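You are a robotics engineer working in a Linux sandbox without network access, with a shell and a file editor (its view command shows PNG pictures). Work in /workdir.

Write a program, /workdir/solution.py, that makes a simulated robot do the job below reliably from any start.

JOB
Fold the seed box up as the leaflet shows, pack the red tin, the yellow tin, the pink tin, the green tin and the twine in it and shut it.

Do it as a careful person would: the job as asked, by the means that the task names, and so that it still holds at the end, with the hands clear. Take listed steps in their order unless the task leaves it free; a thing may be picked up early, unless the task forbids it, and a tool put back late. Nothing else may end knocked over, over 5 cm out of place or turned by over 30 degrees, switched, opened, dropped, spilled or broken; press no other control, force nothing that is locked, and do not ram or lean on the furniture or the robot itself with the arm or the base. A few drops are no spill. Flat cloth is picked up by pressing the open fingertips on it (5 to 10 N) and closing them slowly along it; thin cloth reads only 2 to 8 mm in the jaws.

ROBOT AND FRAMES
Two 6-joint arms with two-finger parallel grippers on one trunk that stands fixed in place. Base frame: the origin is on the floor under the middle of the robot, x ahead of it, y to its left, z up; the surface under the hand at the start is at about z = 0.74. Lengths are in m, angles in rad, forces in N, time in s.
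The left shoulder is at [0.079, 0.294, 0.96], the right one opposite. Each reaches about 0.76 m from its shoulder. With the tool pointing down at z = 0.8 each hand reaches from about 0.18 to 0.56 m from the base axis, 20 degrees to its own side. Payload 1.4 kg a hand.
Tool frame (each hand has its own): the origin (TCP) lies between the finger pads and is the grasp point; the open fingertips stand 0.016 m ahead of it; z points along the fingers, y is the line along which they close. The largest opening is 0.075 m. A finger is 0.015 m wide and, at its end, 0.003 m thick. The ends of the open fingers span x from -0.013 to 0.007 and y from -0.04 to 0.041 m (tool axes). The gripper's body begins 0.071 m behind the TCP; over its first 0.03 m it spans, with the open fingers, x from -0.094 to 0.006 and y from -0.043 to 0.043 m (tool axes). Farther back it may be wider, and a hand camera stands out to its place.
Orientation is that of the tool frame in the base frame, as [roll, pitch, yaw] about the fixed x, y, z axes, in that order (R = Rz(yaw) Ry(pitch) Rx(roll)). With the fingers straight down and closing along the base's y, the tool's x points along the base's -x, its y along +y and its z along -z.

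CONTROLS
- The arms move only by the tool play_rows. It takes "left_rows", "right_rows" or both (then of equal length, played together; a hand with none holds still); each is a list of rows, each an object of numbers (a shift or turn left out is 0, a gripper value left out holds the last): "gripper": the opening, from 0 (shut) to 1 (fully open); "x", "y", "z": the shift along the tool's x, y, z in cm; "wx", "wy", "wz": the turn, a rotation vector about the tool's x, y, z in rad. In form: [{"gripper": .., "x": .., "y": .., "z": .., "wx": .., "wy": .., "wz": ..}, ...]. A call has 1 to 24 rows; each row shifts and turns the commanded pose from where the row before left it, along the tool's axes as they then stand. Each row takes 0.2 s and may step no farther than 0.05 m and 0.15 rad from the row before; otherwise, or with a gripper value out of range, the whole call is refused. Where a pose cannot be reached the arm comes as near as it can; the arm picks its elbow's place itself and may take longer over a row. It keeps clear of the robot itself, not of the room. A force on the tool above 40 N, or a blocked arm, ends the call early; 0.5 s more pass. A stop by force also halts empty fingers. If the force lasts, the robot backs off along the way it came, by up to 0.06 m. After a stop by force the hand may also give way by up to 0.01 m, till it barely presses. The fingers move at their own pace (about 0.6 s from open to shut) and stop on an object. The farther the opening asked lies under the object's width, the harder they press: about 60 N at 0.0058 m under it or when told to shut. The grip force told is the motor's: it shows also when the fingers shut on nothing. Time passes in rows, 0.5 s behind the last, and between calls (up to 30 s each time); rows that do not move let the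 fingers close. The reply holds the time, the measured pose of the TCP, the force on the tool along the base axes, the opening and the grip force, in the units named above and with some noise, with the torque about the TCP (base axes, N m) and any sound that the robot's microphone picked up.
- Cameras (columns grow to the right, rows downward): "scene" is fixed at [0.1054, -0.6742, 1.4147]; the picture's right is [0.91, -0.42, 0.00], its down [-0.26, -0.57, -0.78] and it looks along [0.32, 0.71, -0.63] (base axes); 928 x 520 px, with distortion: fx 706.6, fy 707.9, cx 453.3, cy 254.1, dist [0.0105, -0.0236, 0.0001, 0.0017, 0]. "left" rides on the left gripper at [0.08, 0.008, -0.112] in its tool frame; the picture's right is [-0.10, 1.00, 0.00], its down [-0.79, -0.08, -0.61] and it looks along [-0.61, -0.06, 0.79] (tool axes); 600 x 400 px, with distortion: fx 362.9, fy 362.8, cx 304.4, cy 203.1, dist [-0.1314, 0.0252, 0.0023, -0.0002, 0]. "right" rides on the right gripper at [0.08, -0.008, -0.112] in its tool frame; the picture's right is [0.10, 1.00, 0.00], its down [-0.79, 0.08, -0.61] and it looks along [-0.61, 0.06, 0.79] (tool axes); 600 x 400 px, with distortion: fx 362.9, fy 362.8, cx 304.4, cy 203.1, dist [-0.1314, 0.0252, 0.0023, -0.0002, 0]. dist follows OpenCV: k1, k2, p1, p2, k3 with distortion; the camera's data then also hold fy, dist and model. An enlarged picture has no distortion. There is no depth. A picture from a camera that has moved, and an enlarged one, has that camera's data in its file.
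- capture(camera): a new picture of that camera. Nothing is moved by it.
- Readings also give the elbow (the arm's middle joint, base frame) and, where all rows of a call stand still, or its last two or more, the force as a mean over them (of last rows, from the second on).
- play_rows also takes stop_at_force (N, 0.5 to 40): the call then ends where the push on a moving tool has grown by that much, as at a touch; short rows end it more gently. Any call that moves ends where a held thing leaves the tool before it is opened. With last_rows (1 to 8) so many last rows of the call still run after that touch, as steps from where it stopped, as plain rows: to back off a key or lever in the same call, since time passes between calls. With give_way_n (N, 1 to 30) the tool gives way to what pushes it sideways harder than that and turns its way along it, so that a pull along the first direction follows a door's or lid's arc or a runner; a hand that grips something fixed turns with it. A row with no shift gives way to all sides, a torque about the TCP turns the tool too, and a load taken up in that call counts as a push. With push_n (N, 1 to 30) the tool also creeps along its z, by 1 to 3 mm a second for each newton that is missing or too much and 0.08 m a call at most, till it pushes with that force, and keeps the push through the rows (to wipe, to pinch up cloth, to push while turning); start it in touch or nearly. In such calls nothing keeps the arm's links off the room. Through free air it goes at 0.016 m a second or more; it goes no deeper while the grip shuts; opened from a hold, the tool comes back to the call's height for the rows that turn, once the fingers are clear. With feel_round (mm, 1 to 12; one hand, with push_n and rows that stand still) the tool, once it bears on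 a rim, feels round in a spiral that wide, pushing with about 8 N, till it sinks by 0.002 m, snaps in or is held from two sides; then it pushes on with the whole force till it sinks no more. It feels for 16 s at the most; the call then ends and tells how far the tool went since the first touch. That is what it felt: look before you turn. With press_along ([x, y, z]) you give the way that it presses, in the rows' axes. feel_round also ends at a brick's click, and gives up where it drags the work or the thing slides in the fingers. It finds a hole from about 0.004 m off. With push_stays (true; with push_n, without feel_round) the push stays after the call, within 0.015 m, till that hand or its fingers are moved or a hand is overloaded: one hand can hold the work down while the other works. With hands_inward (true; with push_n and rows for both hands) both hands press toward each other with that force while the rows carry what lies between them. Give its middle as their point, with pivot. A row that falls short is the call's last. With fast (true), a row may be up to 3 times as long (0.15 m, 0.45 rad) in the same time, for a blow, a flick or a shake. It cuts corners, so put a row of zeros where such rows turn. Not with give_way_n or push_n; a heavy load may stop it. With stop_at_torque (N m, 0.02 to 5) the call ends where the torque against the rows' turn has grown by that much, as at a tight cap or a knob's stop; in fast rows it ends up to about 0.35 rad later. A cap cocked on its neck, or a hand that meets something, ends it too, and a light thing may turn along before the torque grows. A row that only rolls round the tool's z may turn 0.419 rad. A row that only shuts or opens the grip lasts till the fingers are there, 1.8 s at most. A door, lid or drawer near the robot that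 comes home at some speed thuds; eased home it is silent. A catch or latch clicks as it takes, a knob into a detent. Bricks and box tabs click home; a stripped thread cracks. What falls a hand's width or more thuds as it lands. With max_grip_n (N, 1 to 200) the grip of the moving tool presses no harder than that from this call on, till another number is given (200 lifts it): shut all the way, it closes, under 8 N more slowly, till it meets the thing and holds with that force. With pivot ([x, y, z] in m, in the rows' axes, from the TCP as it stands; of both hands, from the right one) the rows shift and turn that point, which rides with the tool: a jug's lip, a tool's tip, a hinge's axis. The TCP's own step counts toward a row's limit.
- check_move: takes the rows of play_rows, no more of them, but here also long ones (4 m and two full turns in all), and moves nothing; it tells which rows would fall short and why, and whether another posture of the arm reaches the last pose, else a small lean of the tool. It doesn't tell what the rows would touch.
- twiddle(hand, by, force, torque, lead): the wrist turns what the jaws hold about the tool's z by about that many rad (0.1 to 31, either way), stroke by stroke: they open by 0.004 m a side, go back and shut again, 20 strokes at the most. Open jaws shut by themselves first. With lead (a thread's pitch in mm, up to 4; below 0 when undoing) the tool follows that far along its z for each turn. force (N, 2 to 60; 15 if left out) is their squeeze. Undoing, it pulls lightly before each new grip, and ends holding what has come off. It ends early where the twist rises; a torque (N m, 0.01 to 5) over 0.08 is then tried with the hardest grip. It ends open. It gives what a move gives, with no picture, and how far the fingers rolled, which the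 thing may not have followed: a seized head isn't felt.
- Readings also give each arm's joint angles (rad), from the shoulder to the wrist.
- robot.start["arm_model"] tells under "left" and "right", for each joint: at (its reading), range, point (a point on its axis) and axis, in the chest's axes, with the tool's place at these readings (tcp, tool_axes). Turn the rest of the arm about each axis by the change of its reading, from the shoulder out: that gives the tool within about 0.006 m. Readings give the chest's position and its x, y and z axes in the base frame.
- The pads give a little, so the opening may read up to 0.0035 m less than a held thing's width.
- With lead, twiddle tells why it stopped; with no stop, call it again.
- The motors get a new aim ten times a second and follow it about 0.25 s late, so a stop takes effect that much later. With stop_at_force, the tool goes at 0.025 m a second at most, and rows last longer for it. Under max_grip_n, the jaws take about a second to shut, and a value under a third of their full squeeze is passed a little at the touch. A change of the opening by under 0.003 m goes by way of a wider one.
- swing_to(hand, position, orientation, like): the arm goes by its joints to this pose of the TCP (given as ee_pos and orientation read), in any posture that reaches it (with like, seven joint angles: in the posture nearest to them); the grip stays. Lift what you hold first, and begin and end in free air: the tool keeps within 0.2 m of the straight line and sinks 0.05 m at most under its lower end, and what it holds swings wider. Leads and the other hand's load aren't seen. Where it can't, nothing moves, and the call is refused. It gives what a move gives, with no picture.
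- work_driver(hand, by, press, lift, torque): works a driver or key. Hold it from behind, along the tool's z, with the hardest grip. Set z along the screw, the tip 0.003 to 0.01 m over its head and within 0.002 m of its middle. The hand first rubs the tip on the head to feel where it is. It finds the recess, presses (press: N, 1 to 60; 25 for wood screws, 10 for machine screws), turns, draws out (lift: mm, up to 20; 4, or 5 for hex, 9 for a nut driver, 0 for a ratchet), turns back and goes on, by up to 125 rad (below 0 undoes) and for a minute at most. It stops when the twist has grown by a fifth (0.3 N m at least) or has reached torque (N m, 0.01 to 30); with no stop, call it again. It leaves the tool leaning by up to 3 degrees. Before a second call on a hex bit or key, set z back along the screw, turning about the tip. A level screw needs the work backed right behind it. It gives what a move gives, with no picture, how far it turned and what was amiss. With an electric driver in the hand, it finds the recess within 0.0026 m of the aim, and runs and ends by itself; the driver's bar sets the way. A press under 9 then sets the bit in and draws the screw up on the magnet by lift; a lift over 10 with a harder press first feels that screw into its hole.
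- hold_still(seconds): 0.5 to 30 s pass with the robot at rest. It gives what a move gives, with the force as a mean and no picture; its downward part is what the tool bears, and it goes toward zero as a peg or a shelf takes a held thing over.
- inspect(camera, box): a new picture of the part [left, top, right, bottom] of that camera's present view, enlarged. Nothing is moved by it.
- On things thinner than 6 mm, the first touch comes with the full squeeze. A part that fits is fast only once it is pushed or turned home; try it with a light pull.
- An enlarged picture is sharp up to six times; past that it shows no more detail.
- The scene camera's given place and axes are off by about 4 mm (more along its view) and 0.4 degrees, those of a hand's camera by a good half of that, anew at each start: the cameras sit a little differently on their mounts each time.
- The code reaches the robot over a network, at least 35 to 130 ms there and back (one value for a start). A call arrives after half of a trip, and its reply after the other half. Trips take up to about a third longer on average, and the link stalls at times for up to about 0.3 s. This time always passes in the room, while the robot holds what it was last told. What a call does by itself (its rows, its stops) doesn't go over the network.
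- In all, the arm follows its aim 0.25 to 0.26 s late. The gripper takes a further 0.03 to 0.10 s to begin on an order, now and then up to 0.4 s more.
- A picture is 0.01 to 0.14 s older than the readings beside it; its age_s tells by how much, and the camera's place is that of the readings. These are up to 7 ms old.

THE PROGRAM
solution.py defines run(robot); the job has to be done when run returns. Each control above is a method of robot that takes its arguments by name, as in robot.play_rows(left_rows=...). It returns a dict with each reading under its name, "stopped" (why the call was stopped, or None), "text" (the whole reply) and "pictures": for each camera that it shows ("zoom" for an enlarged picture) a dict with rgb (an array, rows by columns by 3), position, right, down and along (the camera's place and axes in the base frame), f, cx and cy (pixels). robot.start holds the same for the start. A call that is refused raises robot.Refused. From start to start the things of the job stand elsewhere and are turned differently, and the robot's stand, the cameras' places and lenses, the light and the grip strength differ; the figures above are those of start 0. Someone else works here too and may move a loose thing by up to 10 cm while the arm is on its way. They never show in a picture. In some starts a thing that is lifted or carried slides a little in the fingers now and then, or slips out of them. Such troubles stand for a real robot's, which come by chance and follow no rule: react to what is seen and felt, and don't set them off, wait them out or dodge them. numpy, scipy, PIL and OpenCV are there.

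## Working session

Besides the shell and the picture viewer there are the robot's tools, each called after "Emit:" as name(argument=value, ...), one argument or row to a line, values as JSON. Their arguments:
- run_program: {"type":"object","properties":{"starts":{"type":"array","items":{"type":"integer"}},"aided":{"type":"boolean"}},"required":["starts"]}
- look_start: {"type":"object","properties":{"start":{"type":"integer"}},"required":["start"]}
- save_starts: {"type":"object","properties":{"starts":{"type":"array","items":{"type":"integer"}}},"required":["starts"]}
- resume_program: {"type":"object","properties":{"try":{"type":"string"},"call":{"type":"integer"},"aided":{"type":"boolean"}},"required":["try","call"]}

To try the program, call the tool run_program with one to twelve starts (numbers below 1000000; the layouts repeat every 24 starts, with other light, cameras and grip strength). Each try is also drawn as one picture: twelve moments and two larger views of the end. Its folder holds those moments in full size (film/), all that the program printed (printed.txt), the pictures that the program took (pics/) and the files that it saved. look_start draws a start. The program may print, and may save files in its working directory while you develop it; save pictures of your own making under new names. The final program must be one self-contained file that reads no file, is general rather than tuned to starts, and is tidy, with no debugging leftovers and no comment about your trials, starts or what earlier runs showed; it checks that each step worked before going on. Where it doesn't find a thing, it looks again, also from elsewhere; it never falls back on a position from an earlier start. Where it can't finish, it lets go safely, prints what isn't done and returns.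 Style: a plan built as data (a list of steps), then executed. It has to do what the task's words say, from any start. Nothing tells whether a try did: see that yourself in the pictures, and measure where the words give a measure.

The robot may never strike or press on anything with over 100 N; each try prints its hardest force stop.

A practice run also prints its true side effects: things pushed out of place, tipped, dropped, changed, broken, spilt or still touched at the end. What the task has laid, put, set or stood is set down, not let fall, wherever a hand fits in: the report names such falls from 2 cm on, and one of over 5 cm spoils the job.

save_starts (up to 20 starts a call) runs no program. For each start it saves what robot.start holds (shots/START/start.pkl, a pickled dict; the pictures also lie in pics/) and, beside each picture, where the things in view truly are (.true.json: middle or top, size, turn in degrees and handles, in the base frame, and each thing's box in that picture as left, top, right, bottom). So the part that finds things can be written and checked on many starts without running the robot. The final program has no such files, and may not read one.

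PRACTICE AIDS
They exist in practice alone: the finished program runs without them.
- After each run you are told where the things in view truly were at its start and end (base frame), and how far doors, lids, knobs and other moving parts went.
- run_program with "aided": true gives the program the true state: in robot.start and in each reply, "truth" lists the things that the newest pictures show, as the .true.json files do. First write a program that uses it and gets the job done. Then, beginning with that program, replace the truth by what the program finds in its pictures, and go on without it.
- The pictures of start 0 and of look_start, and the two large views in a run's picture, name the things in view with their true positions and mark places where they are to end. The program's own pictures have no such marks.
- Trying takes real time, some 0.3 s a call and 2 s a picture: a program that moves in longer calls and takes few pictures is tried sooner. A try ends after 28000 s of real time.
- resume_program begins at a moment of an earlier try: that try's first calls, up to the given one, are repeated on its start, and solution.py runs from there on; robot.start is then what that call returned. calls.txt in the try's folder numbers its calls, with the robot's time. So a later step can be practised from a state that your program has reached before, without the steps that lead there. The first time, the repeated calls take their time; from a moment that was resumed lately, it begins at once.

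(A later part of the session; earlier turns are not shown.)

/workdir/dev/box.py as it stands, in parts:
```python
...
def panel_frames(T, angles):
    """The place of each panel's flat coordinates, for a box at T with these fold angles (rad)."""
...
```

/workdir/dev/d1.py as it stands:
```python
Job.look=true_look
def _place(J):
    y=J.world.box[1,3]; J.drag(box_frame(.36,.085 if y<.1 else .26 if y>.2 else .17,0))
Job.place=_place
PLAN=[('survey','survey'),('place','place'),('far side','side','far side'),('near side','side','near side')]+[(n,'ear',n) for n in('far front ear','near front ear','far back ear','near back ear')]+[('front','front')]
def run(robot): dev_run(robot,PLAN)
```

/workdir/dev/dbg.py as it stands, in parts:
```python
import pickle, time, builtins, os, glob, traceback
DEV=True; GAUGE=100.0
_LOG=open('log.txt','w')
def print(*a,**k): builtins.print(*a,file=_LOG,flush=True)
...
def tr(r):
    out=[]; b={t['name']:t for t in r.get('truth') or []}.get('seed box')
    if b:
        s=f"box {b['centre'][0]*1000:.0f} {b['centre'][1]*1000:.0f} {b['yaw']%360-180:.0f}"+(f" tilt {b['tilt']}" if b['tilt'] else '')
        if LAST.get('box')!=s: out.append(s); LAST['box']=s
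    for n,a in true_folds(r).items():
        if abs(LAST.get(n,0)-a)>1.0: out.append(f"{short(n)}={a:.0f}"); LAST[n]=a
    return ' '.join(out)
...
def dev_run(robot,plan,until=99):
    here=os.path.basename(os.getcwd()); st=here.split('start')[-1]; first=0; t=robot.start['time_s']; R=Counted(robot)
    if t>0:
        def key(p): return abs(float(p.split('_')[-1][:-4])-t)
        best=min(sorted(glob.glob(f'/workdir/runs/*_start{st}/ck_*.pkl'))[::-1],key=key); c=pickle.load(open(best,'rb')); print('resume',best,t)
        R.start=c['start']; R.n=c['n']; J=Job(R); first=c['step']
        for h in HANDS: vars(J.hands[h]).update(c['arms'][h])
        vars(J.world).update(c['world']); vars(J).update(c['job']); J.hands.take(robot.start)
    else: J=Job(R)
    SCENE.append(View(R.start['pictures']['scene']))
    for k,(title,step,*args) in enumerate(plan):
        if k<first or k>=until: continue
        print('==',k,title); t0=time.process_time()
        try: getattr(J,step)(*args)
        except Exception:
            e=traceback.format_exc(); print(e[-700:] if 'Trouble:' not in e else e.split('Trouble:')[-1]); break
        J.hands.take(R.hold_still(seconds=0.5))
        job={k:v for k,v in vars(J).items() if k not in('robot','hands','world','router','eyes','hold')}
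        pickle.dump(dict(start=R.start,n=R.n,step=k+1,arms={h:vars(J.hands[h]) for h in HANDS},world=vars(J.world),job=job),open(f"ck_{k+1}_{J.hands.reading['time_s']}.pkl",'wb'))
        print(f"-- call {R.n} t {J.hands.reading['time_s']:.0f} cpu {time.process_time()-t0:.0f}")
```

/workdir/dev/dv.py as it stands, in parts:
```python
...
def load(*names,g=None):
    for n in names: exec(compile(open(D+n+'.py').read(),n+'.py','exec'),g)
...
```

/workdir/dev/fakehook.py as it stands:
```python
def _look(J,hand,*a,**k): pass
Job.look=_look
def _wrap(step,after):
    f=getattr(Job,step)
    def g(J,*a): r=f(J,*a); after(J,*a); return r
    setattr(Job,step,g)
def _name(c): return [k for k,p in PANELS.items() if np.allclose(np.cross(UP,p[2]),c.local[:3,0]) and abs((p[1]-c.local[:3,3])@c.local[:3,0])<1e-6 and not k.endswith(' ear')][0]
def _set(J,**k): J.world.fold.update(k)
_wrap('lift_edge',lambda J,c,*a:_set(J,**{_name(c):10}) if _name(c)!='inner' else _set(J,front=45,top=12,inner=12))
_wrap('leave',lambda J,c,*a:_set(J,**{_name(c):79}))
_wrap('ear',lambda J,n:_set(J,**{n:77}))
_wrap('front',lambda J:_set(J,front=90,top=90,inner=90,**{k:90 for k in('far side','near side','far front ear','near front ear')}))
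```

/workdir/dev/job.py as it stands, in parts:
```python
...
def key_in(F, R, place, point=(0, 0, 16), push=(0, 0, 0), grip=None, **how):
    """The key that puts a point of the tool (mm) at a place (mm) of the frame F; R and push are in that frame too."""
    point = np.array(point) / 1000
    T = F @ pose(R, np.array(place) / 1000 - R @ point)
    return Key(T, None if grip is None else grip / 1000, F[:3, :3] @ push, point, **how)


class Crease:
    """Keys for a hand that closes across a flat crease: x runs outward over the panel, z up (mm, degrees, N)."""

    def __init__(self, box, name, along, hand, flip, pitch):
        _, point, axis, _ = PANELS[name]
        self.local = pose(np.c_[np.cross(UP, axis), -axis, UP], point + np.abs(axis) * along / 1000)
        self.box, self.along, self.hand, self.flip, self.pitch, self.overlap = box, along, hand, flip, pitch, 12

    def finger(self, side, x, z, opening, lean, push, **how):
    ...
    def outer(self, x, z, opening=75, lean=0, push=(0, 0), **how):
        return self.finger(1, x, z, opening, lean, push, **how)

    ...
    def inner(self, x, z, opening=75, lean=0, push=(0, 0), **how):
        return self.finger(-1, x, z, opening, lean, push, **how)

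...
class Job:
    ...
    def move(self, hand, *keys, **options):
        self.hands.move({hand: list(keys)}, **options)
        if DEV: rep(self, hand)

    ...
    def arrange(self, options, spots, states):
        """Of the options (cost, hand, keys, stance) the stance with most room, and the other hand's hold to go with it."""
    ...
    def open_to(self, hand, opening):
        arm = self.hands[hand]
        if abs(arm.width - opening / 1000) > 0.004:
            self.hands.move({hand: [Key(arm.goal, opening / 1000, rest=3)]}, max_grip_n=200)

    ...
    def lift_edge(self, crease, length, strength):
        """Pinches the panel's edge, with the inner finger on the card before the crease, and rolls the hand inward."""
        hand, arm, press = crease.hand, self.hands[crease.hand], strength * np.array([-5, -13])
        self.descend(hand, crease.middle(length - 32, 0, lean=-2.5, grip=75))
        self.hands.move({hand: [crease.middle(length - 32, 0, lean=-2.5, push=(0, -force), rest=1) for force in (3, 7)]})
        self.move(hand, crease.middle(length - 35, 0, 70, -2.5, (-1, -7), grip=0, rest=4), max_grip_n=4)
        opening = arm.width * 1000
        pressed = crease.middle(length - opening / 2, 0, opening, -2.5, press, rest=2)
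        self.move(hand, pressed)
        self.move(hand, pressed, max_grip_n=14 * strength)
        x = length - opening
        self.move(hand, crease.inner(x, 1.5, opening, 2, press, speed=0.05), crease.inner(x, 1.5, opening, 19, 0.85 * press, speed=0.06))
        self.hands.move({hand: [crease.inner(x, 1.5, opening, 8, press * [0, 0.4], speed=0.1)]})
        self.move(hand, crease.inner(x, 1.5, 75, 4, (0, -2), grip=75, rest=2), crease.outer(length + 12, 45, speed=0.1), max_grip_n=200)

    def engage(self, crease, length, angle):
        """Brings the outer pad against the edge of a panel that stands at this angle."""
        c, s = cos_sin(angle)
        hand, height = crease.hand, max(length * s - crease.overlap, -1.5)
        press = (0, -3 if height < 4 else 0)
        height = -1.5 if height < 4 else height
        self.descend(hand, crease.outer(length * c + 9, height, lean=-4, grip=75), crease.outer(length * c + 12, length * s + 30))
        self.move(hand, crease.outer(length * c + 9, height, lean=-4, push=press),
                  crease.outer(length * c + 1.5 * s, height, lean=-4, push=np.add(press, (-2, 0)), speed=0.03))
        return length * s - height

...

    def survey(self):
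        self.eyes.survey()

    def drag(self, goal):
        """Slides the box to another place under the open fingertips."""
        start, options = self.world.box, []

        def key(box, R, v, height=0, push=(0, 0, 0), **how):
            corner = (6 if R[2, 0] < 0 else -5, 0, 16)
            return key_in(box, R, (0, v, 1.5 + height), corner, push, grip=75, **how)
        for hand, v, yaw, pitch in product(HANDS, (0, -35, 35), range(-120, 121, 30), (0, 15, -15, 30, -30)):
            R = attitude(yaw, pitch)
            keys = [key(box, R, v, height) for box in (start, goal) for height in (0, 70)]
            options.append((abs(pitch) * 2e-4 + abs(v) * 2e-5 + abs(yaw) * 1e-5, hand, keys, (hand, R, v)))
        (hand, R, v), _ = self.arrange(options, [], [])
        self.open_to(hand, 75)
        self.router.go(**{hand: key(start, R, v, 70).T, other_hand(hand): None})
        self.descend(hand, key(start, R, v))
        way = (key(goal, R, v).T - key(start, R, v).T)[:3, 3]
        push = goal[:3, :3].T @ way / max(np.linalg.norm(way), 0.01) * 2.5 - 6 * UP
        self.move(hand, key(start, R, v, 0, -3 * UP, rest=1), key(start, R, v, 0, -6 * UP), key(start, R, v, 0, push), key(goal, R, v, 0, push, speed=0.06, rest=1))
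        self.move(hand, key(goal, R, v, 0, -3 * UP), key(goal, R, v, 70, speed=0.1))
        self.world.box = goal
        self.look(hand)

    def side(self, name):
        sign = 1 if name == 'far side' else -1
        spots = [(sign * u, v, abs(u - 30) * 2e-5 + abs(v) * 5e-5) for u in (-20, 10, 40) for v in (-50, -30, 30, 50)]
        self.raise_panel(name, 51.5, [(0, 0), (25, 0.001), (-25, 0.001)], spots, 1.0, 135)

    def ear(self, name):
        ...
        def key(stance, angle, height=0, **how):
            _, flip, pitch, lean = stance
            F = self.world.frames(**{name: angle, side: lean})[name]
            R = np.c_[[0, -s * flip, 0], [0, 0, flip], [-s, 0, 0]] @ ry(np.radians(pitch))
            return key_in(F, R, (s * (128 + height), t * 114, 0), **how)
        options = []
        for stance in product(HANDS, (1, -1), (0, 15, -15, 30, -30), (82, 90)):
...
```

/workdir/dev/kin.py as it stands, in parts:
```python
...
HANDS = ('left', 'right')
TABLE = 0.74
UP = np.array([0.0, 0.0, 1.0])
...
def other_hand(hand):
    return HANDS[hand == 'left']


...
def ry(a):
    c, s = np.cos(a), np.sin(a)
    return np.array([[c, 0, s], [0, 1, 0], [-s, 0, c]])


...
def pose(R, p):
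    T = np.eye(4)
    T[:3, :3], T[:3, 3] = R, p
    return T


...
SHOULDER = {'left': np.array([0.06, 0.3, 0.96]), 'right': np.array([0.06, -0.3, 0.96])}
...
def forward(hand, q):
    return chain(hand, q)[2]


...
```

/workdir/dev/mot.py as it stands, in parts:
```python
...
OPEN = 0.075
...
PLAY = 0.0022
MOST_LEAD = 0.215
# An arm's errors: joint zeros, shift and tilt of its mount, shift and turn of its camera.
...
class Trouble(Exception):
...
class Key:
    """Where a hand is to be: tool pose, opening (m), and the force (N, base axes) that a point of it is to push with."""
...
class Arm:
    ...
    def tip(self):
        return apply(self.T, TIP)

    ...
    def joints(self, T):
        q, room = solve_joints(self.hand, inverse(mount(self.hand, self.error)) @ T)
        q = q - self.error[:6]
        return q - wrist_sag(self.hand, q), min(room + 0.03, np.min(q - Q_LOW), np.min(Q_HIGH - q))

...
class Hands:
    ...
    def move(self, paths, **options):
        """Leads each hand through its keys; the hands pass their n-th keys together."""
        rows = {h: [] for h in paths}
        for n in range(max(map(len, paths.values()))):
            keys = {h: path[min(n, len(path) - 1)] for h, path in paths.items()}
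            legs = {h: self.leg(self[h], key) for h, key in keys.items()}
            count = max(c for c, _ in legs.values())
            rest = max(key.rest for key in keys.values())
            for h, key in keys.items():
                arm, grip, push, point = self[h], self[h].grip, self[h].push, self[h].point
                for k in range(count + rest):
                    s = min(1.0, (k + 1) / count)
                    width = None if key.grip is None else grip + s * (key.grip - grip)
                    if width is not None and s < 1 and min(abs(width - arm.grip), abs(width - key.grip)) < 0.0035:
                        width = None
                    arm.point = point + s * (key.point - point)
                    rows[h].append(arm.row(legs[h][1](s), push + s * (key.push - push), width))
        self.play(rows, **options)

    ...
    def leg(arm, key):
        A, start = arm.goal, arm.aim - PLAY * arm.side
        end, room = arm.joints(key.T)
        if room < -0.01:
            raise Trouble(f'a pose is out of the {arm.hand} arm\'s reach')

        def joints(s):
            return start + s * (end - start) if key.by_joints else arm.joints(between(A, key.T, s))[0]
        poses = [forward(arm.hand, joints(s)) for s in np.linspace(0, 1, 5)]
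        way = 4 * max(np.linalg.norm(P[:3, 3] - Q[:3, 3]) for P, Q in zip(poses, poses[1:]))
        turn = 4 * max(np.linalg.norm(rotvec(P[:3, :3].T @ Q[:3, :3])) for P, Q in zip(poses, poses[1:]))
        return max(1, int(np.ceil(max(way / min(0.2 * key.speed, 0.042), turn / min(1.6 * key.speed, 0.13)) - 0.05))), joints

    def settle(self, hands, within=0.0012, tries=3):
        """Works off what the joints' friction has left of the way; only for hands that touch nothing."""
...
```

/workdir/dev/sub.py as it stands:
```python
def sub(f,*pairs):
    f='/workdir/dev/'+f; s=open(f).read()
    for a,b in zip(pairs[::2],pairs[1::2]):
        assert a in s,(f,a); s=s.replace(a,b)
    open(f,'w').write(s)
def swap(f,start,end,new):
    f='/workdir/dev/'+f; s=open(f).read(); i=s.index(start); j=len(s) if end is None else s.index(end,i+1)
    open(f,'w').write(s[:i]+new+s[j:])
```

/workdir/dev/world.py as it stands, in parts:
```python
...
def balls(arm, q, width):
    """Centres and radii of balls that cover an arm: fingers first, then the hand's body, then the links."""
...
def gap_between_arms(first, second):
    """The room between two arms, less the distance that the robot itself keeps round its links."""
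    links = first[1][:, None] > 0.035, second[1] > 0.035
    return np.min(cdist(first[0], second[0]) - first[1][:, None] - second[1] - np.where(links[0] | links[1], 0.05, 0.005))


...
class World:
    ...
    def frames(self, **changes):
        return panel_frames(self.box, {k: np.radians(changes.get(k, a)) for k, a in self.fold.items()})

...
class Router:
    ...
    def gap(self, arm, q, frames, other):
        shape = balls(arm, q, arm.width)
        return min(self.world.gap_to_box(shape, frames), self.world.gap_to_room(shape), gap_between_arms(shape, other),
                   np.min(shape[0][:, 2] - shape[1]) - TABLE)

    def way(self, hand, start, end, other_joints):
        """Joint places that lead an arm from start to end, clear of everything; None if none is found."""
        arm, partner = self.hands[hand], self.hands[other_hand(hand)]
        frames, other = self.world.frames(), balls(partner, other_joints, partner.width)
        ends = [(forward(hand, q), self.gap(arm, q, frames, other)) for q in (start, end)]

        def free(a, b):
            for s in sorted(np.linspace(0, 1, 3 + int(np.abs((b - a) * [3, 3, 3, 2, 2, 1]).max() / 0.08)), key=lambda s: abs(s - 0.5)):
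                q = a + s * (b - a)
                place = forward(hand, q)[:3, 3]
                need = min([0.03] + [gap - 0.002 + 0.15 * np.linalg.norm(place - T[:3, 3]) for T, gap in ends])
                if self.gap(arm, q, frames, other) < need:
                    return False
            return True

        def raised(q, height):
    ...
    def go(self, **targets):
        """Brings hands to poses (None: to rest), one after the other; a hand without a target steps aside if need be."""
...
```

```bash
cd /workdir/dev; python3 - <<'E'
from sub import *
swap('job.py',"    def drag(self","    def side(self",'''    def drag(self, goal):
        """Slides the box to another place by its raised far side."""
        start = self.world.box

        def key(box, stance, height=0, **how):
            _, flip, pitch, lean = stance
            return on_wall(panel_frames(box, {'far side': np.radians(lean)})['far side'], 1, flip, pitch, 126 + height, 0, **how)
        options = []
        for stance in product(HANDS, (1, -1), (0, 15, -15, 30, -30), (self.world.fold['far side'], 90)):
            keys = [key(box, stance, height, grip=40) for box in (start, goal) for height in (0, 55)]
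            options.append((abs(stance[2]) * 2e-4 + stance[3] * 1e-4, stance[0], keys, stance))
        stance, _ = self.arrange(options, [], [])
        hand = stance[0]
        self.open_to(hand, 40)
        self.router.go(**{hand: key(start, stance, 55).T, other_hand(hand): None})
        self.move(hand, key(start, stance, 25, speed=0.1), key(start, stance, speed=0.06))
        self.hands.settle([hand], within=0.002, tries=2)
        self.move(hand, key(start, stance, grip=0, rest=5), max_grip_n=30)
        self.move(hand, key(goal, stance, speed=0.07))
        self.hands.settle([hand], within=0.002, tries=2)
        self.world.box = goal
        self.move(hand, key(goal, stance, grip=40, rest=2), key(goal, stance, 55, speed=0.1), max_grip_n=200)
        self.look(hand)

''')
sub('job.py',"""            F = self.world.frames(**{name: angle, side: lean})[name]
            R = np.c_[[0, -s * flip, 0], [0, 0, flip], [-s, 0, 0]] @ ry(np.radians(pitch))
            return key_in(F, R, (s * (128 + height), t * 114, 0), **how)
""","""            return on_wall(self.world.frames(**{name: angle, side: lean})[name], s, flip, pitch, 128 + height, t * 114, **how)
""","class Crease:",'''def on_wall(F, s, flip, pitch, u, v, **how):
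    """The key for fingers that straddle a raised side or ear from above, at these flat coordinates."""
    R = np.c_[[0, -s * flip, 0], [0, 0, flip], [-s, 0, 0]] @ ry(np.radians(pitch))
    return key_in(F, R, (s * u, v, 0), **how)


class Crease:''')
sub('d1.py',"('place','place'),('far side','side','far side'),","('far side','side','far side'),('place','place'),")
E
./mk d1 && python3 fake.py 5 4 2>&1 | cut -c1-150 | grep -v "^--" | head -30
```

```text
#### start 5
== 0 survey
== 1 far side
arrange 0.0126 {'along': 25, 'hand': 'left', 'flip': -1, 'pitch': 0, 'overlap': 12} [-20, -30] [ 5.   2.9 -8.2]
== 2 place
== 3 near side
arrange 0.0072 {'along': 25, 'hand': 'left', 'flip': -1, 'pitch': 15, 'overlap': 12} [-40, -50] [ 0.   7.4 -6.7]
== 4 far front ear
arrange 0.0196 ('left', -1, 0, 82) [-60, -250] [ 5.7 -0.  -8.2]
== 5 near front ear
arrange 0.0196 ('left', -1, 0, 82) [60, -250] [ 2.9 -5.  -8.2]
== 6 far back ear
arrange 0.0168 ('left', 1, 0, 90) [-60, -250] [ 5.7 -0.  -8.2]
== 7 near back ear
arrange 0.0184 ('left', 1, 0, 82) [60, -250] [ 2.9  5.  -8.2]
== 8 front
arrange 0.0042 {'along': 15, 'hand': 'left', 'flip': 1, 'pitch': 0, 'overlap': 12} [-40, -45] [-2.9  5.  -8.2]
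#### start 4
== 0 survey
== 1 far side
arrange 0.0157 {'along': 0, 'hand': 'left', 'flip': -1, 'pitch': 0, 'overlap': 12} [-20, -50] [ 5.   2.9 -8.2]
== 2 place
== 3 near side
arrange 0.0126 {'along': 25, 'hand': 'left', 'flip': 1, 'pitch': 0, 'overlap': 12} [-10, -50] [ 0.   7.4 -6.7]
== 4 far front ear
arrange 0.0196 ('left', -1, 0, 82) [-60, -250] [ 0.   5.7 -8.2]
== 5 near front ear
arrange 0.0196 ('left', -1, 0, 82) [60, -250] [ 5.  -2.9 -8.2]
== 6 far back ear
arrange 0.0184 ('left', 1, 0, 82) [-60, -250] [ 0.   5.7 -8.2]
```

Emit:
resume_program(
  try="013_start5",
  call=42,
  aided=true,
)

```text
start 5: the program ran to its end; ended at 125 s after 25 calls; force stops 0; side effects: none; picture: runs/023_start5/film.png
truly, at the start (base frame, m): seed box middle [0.358, 0.067, 0.741], turned 172.0 degrees; red tin middle [0.574, -0.141, 0.755], turned 143.0 degrees; seed box inside top [0.357, 0.065, 0.743], turned 172.0 degrees; yellow tin middle [0.582, -0.076, 0.755], turned 160.0 degrees; pink tin middle [0.59, -0.01, 0.755], turned 177.0 degrees; green tin middle [0.598, 0.055, 0.755], turned -166.0 degrees; twine middle [0.606, 0.121, 0.756], turned 83.0 degrees; seed box front wall middle [0.371, 0.168, 0.741], turned to -0.0 degrees (shut 90.0, open 0.0); seed box wall top middle [0.375, 0.197, 0.741], turned to -0.0 degrees (shut 90.0, open 0.0); seed box inner wall middle [0.379, 0.225, 0.741], turned to -0.0 degrees (shut 90.0, open 0.0); seed box right front ear middle [0.25, 0.185, 0.741], turned to -0.0 degrees (shut 90.0, open 0.0); red sock middle [0.314, -0.519, 0.767]; seed box left front ear middle [0.492, 0.153, 0.741], turned to -0.0 degrees (shut 90.0, open 0.0); seed box right side middle [0.237, 0.083, 0.741], turned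 to 0.0 degrees (shut 90.0, open 0.0); dark wooden tray middle [0.378, -0.515, 0.76], turned -90.0 degrees; seed box left side middle [0.479, 0.051, 0.741], turned to 0.0 degrees (shut 90.0, open 0.0)
truly, at the end (base frame, m): seed box middle [0.357, 0.068, 0.741], turned 173.0 degrees; red tin middle [0.574, -0.141, 0.755], turned 143.0 degrees; seed box inside top [0.357, 0.066, 0.743], turned 173.0 degrees; yellow tin middle [0.582, -0.076, 0.755], turned 160.0 degrees; pink tin middle [0.59, -0.01, 0.755], turned 177.0 degrees; green tin middle [0.598, 0.055, 0.755], turned -166.0 degrees; twine middle [0.606, 0.121, 0.756], turned 83.0 degrees; seed box left side middle [0.478, 0.053, 0.745], turned to 6.9 degrees (shut 90.0, open 0.0); seed box back wall middle [0.345, -0.034, 0.742], turned to 0.0 degrees (shut 90.0, open 0.0); seed box left front ear middle [0.49, 0.155, 0.745], turned to -0.0 degrees (shut 90.0, open 0.0); seed box right side middle [0.236, 0.082, 0.742], turned to 0.1 degrees (shut 90.0, open 0.0); seed box right back ear middle [0.224, -0.019, 0.742], turned to 0.1 degrees (shut 90.0, open 0.0); seed box left back ear middle [0.466, -0.048, 0.745], turned to 0.1 degrees (shut 90.0, open 0.0); seed box front wall middle [0.369, 0.169, 0.742], turned to 0.2 degrees (shut 90.0, open 0.0); wooden tin tray middle [0.59, -0.01, 0.745], turned -97.0 degrees; seed box wall top middle [0.373, 0.198, 0.742], turned to -0.0 degrees (shut 90.0, open 0.0)
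truly, parts that move: seed box front wall turns from 90 (shut) to 0 (open) degrees: -0 at the start, -0 to 0.2 on the way, 0.2 at the end; seed box wall top turns from 90 (shut) to 0 (open) degrees: -0 at the start, -0 to -0 on the way, -0 at the end; seed box inner wall turns from 90 (shut) to 0 (open) degrees: -0 at the start, -0 to -0 on the way, -0 at the end; seed box right front ear turns from 90 (shut) to 0 (open) degrees: -0 at the start, -0 to -0 on the way, -0 at the end; seed box left front ear turns from 90 (shut) to 0 (open) degrees: -0 at the start, -0 to -0 on the way, -0 at the end; seed box right side turns from 90 (shut) to 0 (open) degrees: 0 at the start, 0 to 0.1 on the way, 0.1 at the end; seed box left side turns from 90 (shut) to 0 (open) degrees: 0 at the start, 0 to 6.9 on the way, 6.9 at the end; seed box left back ear turns from 90 (shut) to 0 (open) degrees: 0 at the start, 0 to 0.1 on the way, 0.1 at the end
```

```bash
cd /workdir; cat runs/023_start5/log.txt | grep -v "| $" | cut -c1-170 | head -130
```

```text
resume /workdir/runs/013_start5/ck_1_80.9.pkl 80.9
== 1 far side
arrange 0.0131 {'along': 25, 'hand': 'left', 'flip': -1, 'pitch': 0, 'overlap': 12} [-20, -30] [ 5.   2.9 -8.2]
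look box 358 67 -8
[112] L 67 26 -6 e -15 1 -7 w30 n -3 0 -10 | box 357 68 -7 FS=2
look 
 stopped in row 6 (left hand): the arm was blocked (hand on something outside); the commanded pose is now the measured one
```

```bash
cd /workdir; cat runs/023_start5/log.txt | cut -c1-170 | sed -n 4,22p; python3 - <<'E'
import pickle,glob
for r in ('013_start5','013_start4'):
    c=pickle.load(open(glob.glob(f'/workdir/runs/{r}/ck_1*')[0],'rb'))
    print({h:(a['error']*1000).round() for h,a in c['arms'].items()})
E
```

```text
look box 358 67 -8
[101] R -25 -35 -3 e -5 -5 -4 w0 n 1 1 -20 | 
[104] L 114 24 1 e -2 -1 1 w75 n 0 0 -1 | 
[107] L 112 25 -1 e -1 0 -1 w66 n -1 0 -6 | 
[108] L 110 24 -3 e -5 -1 -3 w66 n -5 0 -12 | 
[109] L 112 24 -3 e -3 -1 -3 w61 n -5 0 -12 | 
[112] L 67 26 -6 e -15 1 -7 w30 n -3 0 -10 | box 357 68 -7 FS=2
[115] L 161 25 47 e 1 0 2 w75 n 0 0 -1 | 
look 
[117] L 117 25 1 e 1 0 1 w75 n 0 0 -0 | 
[120] L 114 25 -1 e 1 0 -1 w64 n -1 0 -6 | 
[121] L 112 24 -3 e -4 -1 -3 w64 n -5 0 -12 | 
[122] L 113 24 -3 e -4 -1 -3 w62 n -5 0 -12 | 
 stopped in row 6 (left hand): the arm was blocked (hand on something outside); the commanded pose is now the measured one

{'left': array([-12.,  11.,   7.,   4.,  12., -17.,   5.,   2.,   2.,  -1., -11.,
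         1.,  -3.,   2.,  -2.,  -2.,  -3.]), 'right': array([ -1.,  13.,  11., -27., -32., -33.,  -6.,   6.,   5.,  -0., -11.,
         0.,   1.,   3.,  -3.,  -2.,  -2.])}
{'left': array([-16.,  13.,  -1., -29.,  24., -73.,  -8.,   4.,   1.,  -2., -19.,
         0.,   1.,  -3.,  -2.,  -0.,  -1.]), 'right': array([ -1.,  24.,  -2., -29., -27., -35., -12.,   5.,   5.,  -3., -16.,
        -0.,  -1.,   1.,  -2.,   3.,   2.])}
```

```bash
cd /workdir; grep -h "^H \|^D \|^T " runs/01[5-8]_start5/log.txt | cut -c1-330
```

```text
H 8 10 3 70 a0.0 x49.1 s-1.3 w67 l-3 | a0.3 x47.6 s-2.3 w64 l-3 | a6.0 x47.4 s-2.4 w64 l2 | a11.0 x45.8 s-2.8 w63 l5 | a0.2 x37.0 s9.6 w51 l9 |
H 12 12 5 70 a0.4 x49.8 s-1.6 w63 l-2 | a0.5 x46.8 s-2.9 w57 l-3 | a5.6 x45.8 s-3.4 w57 l1 | a10.0 x44.7 s-3.4 w57 l5 | a14.7 x43.5 s-3.5 w56 l9 | a19.2 x42.5 s-4.3 w56 l13 |
H 15 14 6 70 a3.1 x48.9 s-3.9 w64 l-2 | a2.9 x46.0 s-5.8 w61 l-3 | a8.3 x45.3 s-5.8 w61 l1 | a13.9 x43.1 s-6.3 w48 l7 |
H 5 8 3 70 a4.6 x49.6 s-5.2 w63 l-2 | a4.6 x47.9 s-5.6 w60 l-3 | a9.3 x47.0 s-5.6 w59 l1 | a14.5 x45.1 s-5.7 w56 l5 | a18.5 x44.7 s-5.7 w56 l9 |
H 12 12 5 60 a6.0 x48.9 s-6.5 w57 l-3 | a5.9 x46.7 s-7.6 w54 l-3 | a10.8 x45.7 s-7.8 w54 l1 | a15.4 x44.7 s-7.9 w54 l5 |
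H 8 16 0 70 a5.1 x49.1 s-5.5 w62 l-2 | a5.2 x50.0 s-7.6 w56 l-3 | a10.2 x48.5 s-7.6 w56 l2 | a14.8 x47.1 s-7.5 w55 l6 | a19.3 x46.3 s-7.7 w55 l10 |
H 15 20 0 70 a5.4 x49.6 s-5.6 w64 l-2 | a5.5 x49.3 s-8.2 w56 l-2 | a10.8 x48.0 s-8.3 w56 l2 | a15.5 x47.1 s-8.3 w55 l6 |
D -5 0 6.5 a5.1 x48.8 s-6.0 w75 l-6 | a5.1 x47.1 s-4.9 w75 l-6 | a9.2 x47.0 s-5.1 w75 l-6 | a10.7 x47.1 s-4.8 w75 l-6 | a18.4 x46.0 s-4.4 w75 l-6 |
D -5 0 10 a5.0 x44.9 s-5.6 w75 l-6 | a5.1 x44.8 s-5.1 w75 l-6 | a10.0 x44.2 s-5.5 w75 l-7 | a13.0 x43.5 s-5.0 w75 l-7 | a19.3 x41.6 s-4.4 w75 l-7 |
D -5 25 6.5 a5.7 x51.4 s-3.9 w75 l-5 | a5.7 x45.7 s-3.0 w75 l-6 | a8.1 x44.9 s-2.9 w75 l-6 | a10.9 x45.0 s-2.5 w75 l-6 | a15.7 x44.7 s-2.1 w75 l-6 |
```

```bash
cd /workdir/dev; python3 - <<'E'
from sub import *
sub('mot.py',"""        rows = {h: [] for h in paths}
""","""        for hand, path in paths.items():
            if min(self[hand].joints(key.T)[1] for key in path) < -0.01:
                raise Trouble(f'a pose is out of the {hand} arm\\'s reach')
        rows = {h: [] for h in paths}
""","""        end, room = arm.joints(key.T)
        if room < -0.01:
            raise Trouble(f'a pose is out of the {arm.hand} arm\\'s reach')
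""","""        end = arm.joints(key.T)[0]
""","MOST_LEAD = 0.215","MOST_LEAD = 0.2")
swap('job.py',"        x = length - opening\n","    def engage",'''        grip = arm.width * 1000 - 4
        x = length - grip - 6
        self.move(hand, Key(pressed.T, grip / 1000, pressed.push, pressed.point), crease.inner(x, 1.5, grip + 6, 3, press, speed=0.1),
                  crease.inner(x, 1.5, grip + 6, 22, press * [0.5, 0.85], speed=0.1, rest=1), crease.inner(x, 1.5, grip + 6, 8, press * [0, 0.4], speed=0.1))
        self.move(hand, crease.inner(x, 1.5, 75, 4, (0, -2), grip=75, rest=2), crease.outer(length + 12, 45, speed=0.1), max_grip_n=200)

''')
sub('job.py',"    def survey(self):",'''    def withdraw(self):
        """Lets go of the card and lifts both hands clear of it."""
        self.hold = None
        for hand, arm in self.hands.arm.items():
            if arm.tip[2] < TABLE + 0.1:
                grip = min(arm.width + 0.02, OPEN) if arm.width > 0.0015 else None
                self.hands.move({hand: [Key(arm.T, grip, push=arm.push / 2), Key(arm.T, rest=2)]}, max_grip_n=200)
                inward = (SHOULDER[hand] - arm.tip) * [1, 1, 0]
                for share in (0, 0.05, 0.1):
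                    T = pose(arm.T[:3, :3], arm.T[:3, 3] + (TABLE + 0.1 - arm.tip[2]) * UP + share * inward)
                    if arm.joints(T)[1] > 0:
                        self.hands.move({hand: [Key(T, speed=0.08)]})
                        break

    def survey(self):''')
sub('dbg.py',"""        try: getattr(J,step)(*args)
        except Exception:
            e=traceback.format_exc(); print(e[-700:] if 'Trouble:' not in e else e.split('Trouble:')[-1]); break
""","""        for attempt in range(TRIES):
            try:
                if attempt: J.withdraw(); J.look('left')
                getattr(J,step)(*args); break
            except Trouble as e: print('TROUBLE',str(e)[:90],'|',tr(J.hands.reading))
            except Exception: print(traceback.format_exc()[-700:]); return
        else: return
""","DEV=True;","TRIES=3; DEV=True;")
E
./mk d1 && python3 fake.py 5 2>&1 | cut -c1-150 | grep -v "^--\|^arr" | head -30
```

```text
#### start 5
== 0 survey
== 1 far side
== 2 place
== 3 near side
== 4 far front ear
== 5 near front ear
== 6 far back ear
== 7 near back ear
== 8 front
```

Emit:
resume_program(
  try="013_start5",
  call=42,
  aided=true,
)

```text
start 5: the program ran to its end; ended at 380 s after 175 calls; force stops 0; side effects: none; picture: runs/024_start5/film.png
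truly, at the start (base frame, m): seed box middle [0.358, 0.067, 0.741], turned 172.0 degrees; red tin middle [0.574, -0.141, 0.755], turned 143.0 degrees; seed box inside top [0.357, 0.065, 0.743], turned 172.0 degrees; yellow tin middle [0.582, -0.076, 0.755], turned 160.0 degrees; pink tin middle [0.59, -0.01, 0.755], turned 177.0 degrees; green tin middle [0.598, 0.055, 0.755], turned -166.0 degrees; twine middle [0.606, 0.121, 0.756], turned 83.0 degrees; seed box front wall middle [0.371, 0.168, 0.741], turned to -0.0 degrees (shut 90.0, open 0.0); seed box wall top middle [0.375, 0.197, 0.741], turned to -0.0 degrees (shut 90.0, open 0.0); seed box inner wall middle [0.379, 0.225, 0.741], turned to -0.0 degrees (shut 90.0, open 0.0); seed box right front ear middle [0.25, 0.185, 0.741], turned to -0.0 degrees (shut 90.0, open 0.0); red sock middle [0.314, -0.519, 0.767]; seed box left front ear middle [0.492, 0.153, 0.741], turned to -0.0 degrees (shut 90.0, open 0.0); seed box right side middle [0.237, 0.083, 0.741], turned to 0.0 degrees (shut 90.0, open 0.0); dark wooden tray middle [0.378, -0.515, 0.76], turned -90.0 degrees; seed box left side middle [0.479, 0.051, 0.741], turned to 0.0 degrees (shut 90.0, open 0.0)
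truly, at the end (base frame, m): seed box middle [0.364, 0.083, 0.742], turned -178.0 degrees; red tin middle [0.574, -0.141, 0.755], turned 143.0 degrees; seed box inside top [0.364, 0.081, 0.743], turned -178.0 degrees; yellow tin middle [0.582, -0.076, 0.755], turned 160.0 degrees; pink tin middle [0.59, -0.01, 0.755], turned 177.0 degrees; green tin middle [0.598, 0.055, 0.755], turned -166.0 degrees; twine middle [0.606, 0.121, 0.756], turned 83.0 degrees; seed box right back ear middle [0.293, 0.002, 0.772], turned to 77.9 degrees (shut 90.0, open 0.0); seed box back wall middle [0.367, -0.019, 0.742], turned to -0.2 degrees (shut 90.0, open 0.0); seed box left back ear middle [0.44, 0.006, 0.772], turned to 77.9 degrees (shut 90.0, open 0.0); seed box lid middle [0.369, -0.116, 0.741], turned to 0.2 degrees (shut 90.0, open 0.0); seed box right side middle [0.263, 0.08, 0.767], turned to 80.2 degrees (shut 90.0, open 0.0); seed box right lid wing middle [0.258, -0.123, 0.742], turned to 0.1 degrees (shut 90.0, open 0.0); seed box right front ear middle [0.289, 0.16, 0.772], turned to 77.4 degrees (shut 90.0, open 0.0); seed box left lid wing middle [0.481, -0.116, 0.742], turned to 0.1 degrees (shut 90.0, open 0.0); seed box left side middle [0.465, 0.086, 0.767], turned to 78.3 degrees (shut 90.0, open 0.0)
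truly, parts that move: seed box front wall turns from 90 (shut) to 0 (open) degrees: -0 at the start, -0 to 0.3 on the way, 0.1 at the end; seed box wall top turns from 90 (shut) to 0 (open) degrees: -0 at the start, -0 to -0 on the way, -0 at the end; seed box inner wall turns from 90 (shut) to 0 (open) degrees: -0 at the start, -0 to -0 on the way, -0 at the end; seed box right front ear turns from 90 (shut) to 0 (open) degrees: -0 at the start, -1.9 to 136.8 on the way, 77.4 at the end; seed box left front ear turns from 90 (shut) to 0 (open) degrees: -0 at the start, -0.1 to 137.6 on the way, 77.9 at the end; seed box right side turns from 90 (shut) to 0 (open) degrees: 0 at the start, 0 to 135.3 on the way, 80.2 at the end; seed box left side turns from 90 (shut) to 0 (open) degrees: 0 at the start, 0 to 132.7 on the way, 78.3 at the end; seed box left back ear turns from 90 (shut) to 0 (open) degrees: 0 at the start, -0.1 to 137.5 on the way, 77.9 at the end
```

```bash
cd /workdir; cat runs/024_start5/log.txt | grep -v "| $" | cut -c1-170 | head -150
```

```text
resume /workdir/runs/013_start5/ck_1_80.9.pkl 80.9
== 1 far side
arrange 0.0131 {'along': 25, 'hand': 'left', 'flip': -1, 'pitch': 0, 'overlap': 12} [-20, -30] [ 5.   2.9 -8.2]
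look box 358 67 -8
[116] L 89 27 -0 e -1 2 -2 w53 n 0 0 -5 | box 358 67 -7 FS=4
look 
[125] L 140 25 16 e -3 -1 -3 w75 n -6 0 3 | box 358 68 -7 FS=23
[126] L 132 25 28 e -3 0 -2 w75 n -5 0 2 | FS=40
[128] L 154 24 73 e -2 -2 -4 w75 n 0 1 1 | FS=12
look 
[136] L 135 25 18 e -5 0 0 w75 n -5 0 1 | FS=36
[137] L 127 26 27 e -3 1 -1 w75 n -5 0 1 | FS=49
[138] L 113 26 36 e -2 1 -0 w75 n -4 0 0 | FS=69
[139] L 96 27 40 e -3 2 0 w75 n -4 0 -2 | FS=88
[140] L 89 27 39 e 3 2 1 w75 n -3 0 -2 | box 357 68 -7 FS=98
[140] L 83 27 38 e 4 2 2 w75 n -3 -1 -3 | FS=106
[141] L 77 27 35 e 3 2 2 w75 n -3 -1 -4 | FS=114
[142] L 68 28 28 e -1 3 -0 w75 n -2 -1 -4 | FS=132
[153] L 126 25 76 e 2 0 -1 w75 n 0 0 0 | FS=78
look 
-- call 93 t 156 cpu 2
== 2 place
[173] L 96 0 29 e -1 0 -1 w40 n 0 0 0 | box 358 68 -7
[174] L 96 2 30 e -1 2 0 w3 n 0 0 -0 | box 355 68 -7 FS=90
[176] L 97 29 29 e 0 0 -0 w3 n 0 0 0 | box 360 83 0
[177] L 97 -1 83 e 1 -1 -1 w40 n 0 0 1 | FS=78
look 
-- call 104 t 178 cpu 1
== 3 near side
arrange 0.0062 {'along': -25, 'hand': 'right', 'flip': 1, 'pitch': 15, 'overlap': 12} [-10, 50] [ 3.7 -6.4 -6.7]
look 
[207] R -88 -25 2 e -1 0 0 w55 n 0 0 -5 | NS=12
[209] R -160 -26 45 e 0 -1 -0 w75 n 0 0 0 | NS=9
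look 
[216] R -138 -27 15 e 3 -2 -4 w75 n 6 0 4 | box 362 83 1 NS=26
[217] R -132 -28 24 e 0 -3 -5 w75 n 5 0 4 | box 363 83 1 NS=38
[218] R -118 -27 36 e 2 -2 -0 w75 n 6 0 2 | NS=59
[219] R -93 -27 44 e 12 -2 3 w75 n 4 1 -2 | NS=90
[220] R -79 -26 41 e 4 -1 1 w74 n 3 0 -3 | NS=109
[221] R -68 -26 34 e 3 -1 1 w74 n 2 0 -4 | NS=128
[222] R -68 -25 27 e -3 0 -1 w75 n 2 0 -3 | NS=135
[233] R -121 -26 74 e 1 -1 -3 w74 n 0 0 1 | NS=80 NBE=-1 NFE=-1
look 
-- call 139 t 236 cpu 3
== 4 far front ear
arrange 0.0196 ('left', -1, 0, 82) [-60, -250] [ 5.7 -0.  -8.2]
look 
[254] L 88 112 32 e 0 0 -1 w30 n 0 0 0 | FFE=6
[258] L 75 44 35 e 1 1 -0 w3 n 0 0 0 | box 362 84 2 FFE=138 FS=80
[264] L 62 80 37 e 1 -1 -0 w3 n 0 0 -0 | FFE=80
[266] L 68 80 83 e 0 0 -4 w30 n 0 0 1 | FFE=78 FS=78
look 
-- call 157 t 269 cpu 1
== 5 near front ear
arrange 0.0196 ('left', -1, 0, 82) [60, -250] [ 2.9 -5.  -8.2]
look box 363 84 2
[288] L -89 112 31 e -2 0 -2 w35 n 0 1 3 | NFE=3
[292] L -73 46 35 e 1 3 -0 w2 n 0 -1 0 | box 364 85 1 NFE=137 NS=82
[298] L -61 82 37 e 0 2 0 w2 n 0 0 -0 | NFE=79
[300] L -66 81 87 e 2 0 1 w30 n 0 0 -1 | NFE=78 NS=80
look 
-- call 175 t 303 cpu 1
== 6 far back ear
arrange 0.0168 ('left', 1, 0, 90) [-60, -250] [ 5.7 -0.  -8.2]
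look 
[321] L 84 -114 29 e 2 -2 -2 w33 n 0 1 1 | FBE=10
[325] L 74 -48 33 e 4 -5 2 w2 n 0 1 -0 | box 366 84 1 tilt 3 FBE=138 FS=86 back=3
[330] L 60 -84 34 e 4 -4 2 w2 n 0 0 -0 | box 366 84 1 FBE=80 back=-0 FS=85
[332] L 56 -81 80 e 0 -1 -1 w30 n 0 0 0 | FBE=78 FS=78
look 
-- call 192 t 336 cpu 1
== 7 near back ear
arrange 0.0184 ('left', 1, 0, 82) [60, -250] [ 2.9  5.  -8.2]
look 
[352] L -89 -112 32 e -2 -1 -1 w32 n 0 0 0 | box 367 84 1 NBE=6
[356] L -76 -45 33 e -3 -2 -2 w3 n 0 1 1 | box 364 83 2 NBE=137 NS=82
[362] L -64 -82 35 e -3 -2 -2 w3 n 0 1 1 | NBE=80
[364] L -69 -82 84 e -1 -2 -2 w30 n 0 0 1 | NBE=78 NS=80
look 
-- call 209 t 367 cpu 1
== 8 front
arrange 0.0034 {'along': 0, 'hand': 'left', 'flip': 1, 'pitch': 0, 'overlap': 12} [0, -45] [ 3.7  6.4 -6.7]
```

```bash
cd /workdir; tail -6 runs/024_start5/log.txt | cut -c1-200; cat > dev/lg <<'E'
#!/bin/bash
# lg RUN starts... (F=pattern to start from, N=lines, A=1 all lines)
r=$1; shift; for s in "$@"; do echo "## $s"; sed -n "/${F:-.}/,\$p" /workdir/runs/${r}_start$s/log.txt | if [ -z "$A" ]; then grep -v "^\[.*| $\|^look $"; else cat; fi | cut -c1-200 | head -${N:-90}; done
E
```

```text
-- call 209 t 367 cpu 1
== 8 front
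arrange 0.0034 {'along': 0, 'hand': 'left', 'flip': 1, 'pitch': 0, 'overlap': 12} [0, -45] [ 3.7  6.4 -6.7]
TROUBLE right hand out of reach, approached as far as the arm can: row 12 (row 12: the arm would m | 
TROUBLE right hand out of reach, approached as far as the arm can: row 2 (row 2: the arm would mee | 
TROUBLE right hand out of reach, approached as far as the arm can: row 2 (row 2: the arm would mee | 
```

```bash
cd /workdir; tail -9 runs/024_start5/calls.txt; ls runs/024_start5/film | tail -3; python3 - <<'E'
import pickle,glob,numpy as np
c=pickle.load(open(glob.glob(f'/workdir/runs/024_start5/ck_8*')[0],'rb'))
print({h:a['q'].round(2) for h,a in c['arms'].items()})
E
```

```text
209 366.9 s hold_still
210 370.0 s play_rows
211 373.1 s play_rows
212 374.5 s play_rows
213 375.3 s play_rows
214 376.6 s play_rows
215 377.6 s play_rows
216 379.0 s play_rows
217 380.0 s play_rows
09_292s.png
10_346s.png
11_380s.png
{'left': array([-0.88,  0.55,  0.08,  0.83,  0.09, -0.71]), 'right': array([ 0.17,  0.35,  0.54,  0.28,  0.5 , -0.76])}
```

View /workdir/runs/024_start5/film.png

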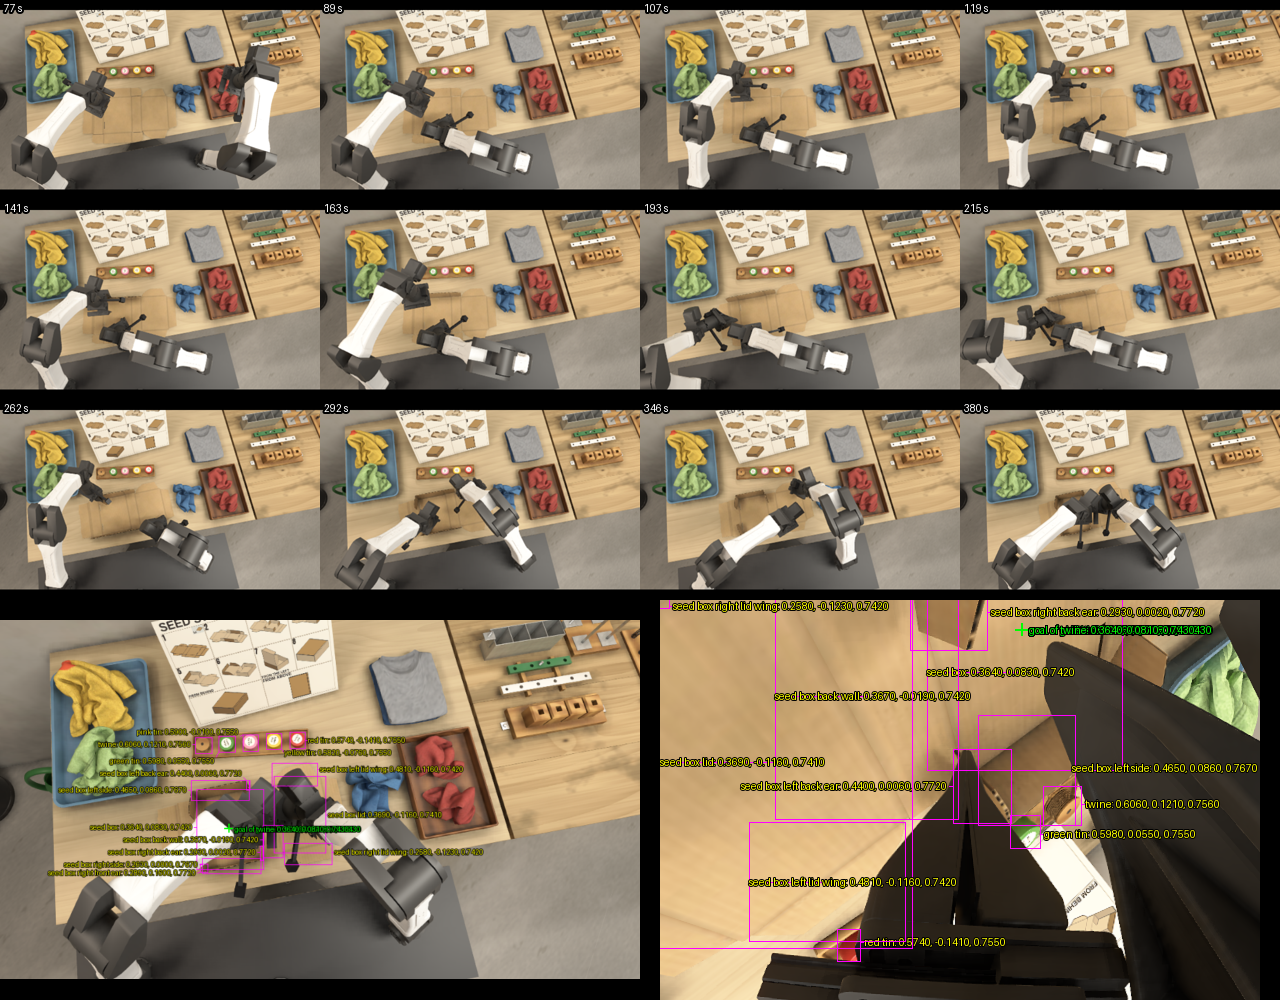

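```bash
cd /workdir/dev; python3 - <<'E'
from sub import *
sub('world.py',"""        ends = [(forward(hand, q), self.gap(arm, q, frames, other)) for q in (start, end)]
""","""        ends = [(forward(hand, q), self.gap(arm, q, frames, other)) for q in (start, end)]
        if gap_between_arms(balls(arm, end, arm.width), other) < 0:
            return None
""")
E
./mk d1
```

```text
(no output)
```

Emit:
resume_program(
  try="024_start5",
  call=209,
  aided=true,
)

```text
start 5: the program ran to its end; ended at 500 s after 98 calls; force stops 0; side effects: none; picture: runs/025_start5/film.png
truly, at the start (base frame, m): seed box middle [0.358, 0.067, 0.741], turned 172.0 degrees; red tin middle [0.574, -0.141, 0.755], turned 143.0 degrees; seed box inside top [0.357, 0.065, 0.743], turned 172.0 degrees; yellow tin middle [0.582, -0.076, 0.755], turned 160.0 degrees; pink tin middle [0.59, -0.01, 0.755], turned 177.0 degrees; green tin middle [0.598, 0.055, 0.755], turned -166.0 degrees; twine middle [0.606, 0.121, 0.756], turned 83.0 degrees; seed box front wall middle [0.371, 0.168, 0.741], turned to -0.0 degrees (shut 90.0, open 0.0); seed box wall top middle [0.375, 0.197, 0.741], turned to -0.0 degrees (shut 90.0, open 0.0); seed box inner wall middle [0.379, 0.225, 0.741], turned to -0.0 degrees (shut 90.0, open 0.0); seed box right front ear middle [0.25, 0.185, 0.741], turned to -0.0 degrees (shut 90.0, open 0.0); red sock middle [0.314, -0.519, 0.767]; seed box left front ear middle [0.492, 0.153, 0.741], turned to -0.0 degrees (shut 90.0, open 0.0); seed box right side middle [0.237, 0.083, 0.741], turned to 0.0 degrees (shut 90.0, open 0.0); dark wooden tray middle [0.378, -0.515, 0.76], turned -90.0 degrees; seed box left side middle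 [0.479, 0.051, 0.741], turned to 0.0 degrees (shut 90.0, open 0.0)
truly, at the end (base frame, m): seed box middle [0.364, 0.083, 0.742], turned -179.0 degrees; red tin middle [0.574, -0.141, 0.755], turned 143.0 degrees; seed box inside top [0.364, 0.081, 0.743], turned -179.0 degrees; yellow tin middle [0.582, -0.076, 0.755], turned 160.0 degrees; pink tin middle [0.59, -0.01, 0.755], turned 177.0 degrees; green tin middle [0.598, 0.055, 0.755], turned -166.0 degrees; twine middle [0.606, 0.121, 0.756], turned 83.0 degrees; seed box right back ear middle [0.292, 0.003, 0.771], turned to 78.0 degrees (shut 90.0, open 0.0); seed box back wall middle [0.365, -0.02, 0.742], turned to 0.1 degrees (shut 90.0, open 0.0); seed box right front ear middle [0.291, 0.162, 0.771], turned to 77.0 degrees (shut 90.0, open 0.0); seed box left front ear middle [0.44, 0.163, 0.775], turned to 78.1 degrees (shut 90.0, open 0.0); seed box front wall middle [0.363, 0.185, 0.742], turned to -0.0 degrees (shut 90.0, open 0.0); seed box left back ear middle [0.443, 0.005, 0.774], turned to 77.7 degrees (shut 90.0, open 0.0); seed box wall top middle [0.362, 0.214, 0.742], turned to 0.6 degrees (shut 90.0, open 0.0); seed box right side middle [0.263, 0.081, 0.767], turned to 80.7 degrees (shut 90.0, open 0.0); seed box inner wall middle [0.362, 0.242, 0.742], turned to 0.8 degrees (shut 90.0, open 0.0)
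truly, parts that move: seed box front wall turns from 90 (shut) to 0 (open) degrees: -0 at the start, -0.1 to 0.5 on the way, -0 at the end; seed box wall top turns from 90 (shut) to 0 (open) degrees: -0 at the start, -0 to 6.5 on the way, 0.6 at the end; seed box inner wall turns from 90 (shut) to 0 (open) degrees: -0 at the start, -0.4 to 6.4 on the way, 0.8 at the end; seed box right front ear turns from 90 (shut) to 0 (open) degrees: -0 at the start, -3.4 to 136.5 on the way, 77 at the end; seed box left front ear turns from 90 (shut) to 0 (open) degrees: -0 at the start, -1.1 to 138 on the way, 78.1 at the end; seed box right side turns from 90 (shut) to 0 (open) degrees: 0 at the start, 0 to 136.2 on the way, 80.7 at the end; seed box left side turns from 90 (shut) to 0 (open) degrees: 0 at the start, 0 to 134.8 on the way, 72.2 at the end; seed box left back ear turns from 90 (shut) to 0 (open) degrees: 0 at the start, -1.1 to 137.5 on the way, 77.7 at the end
```

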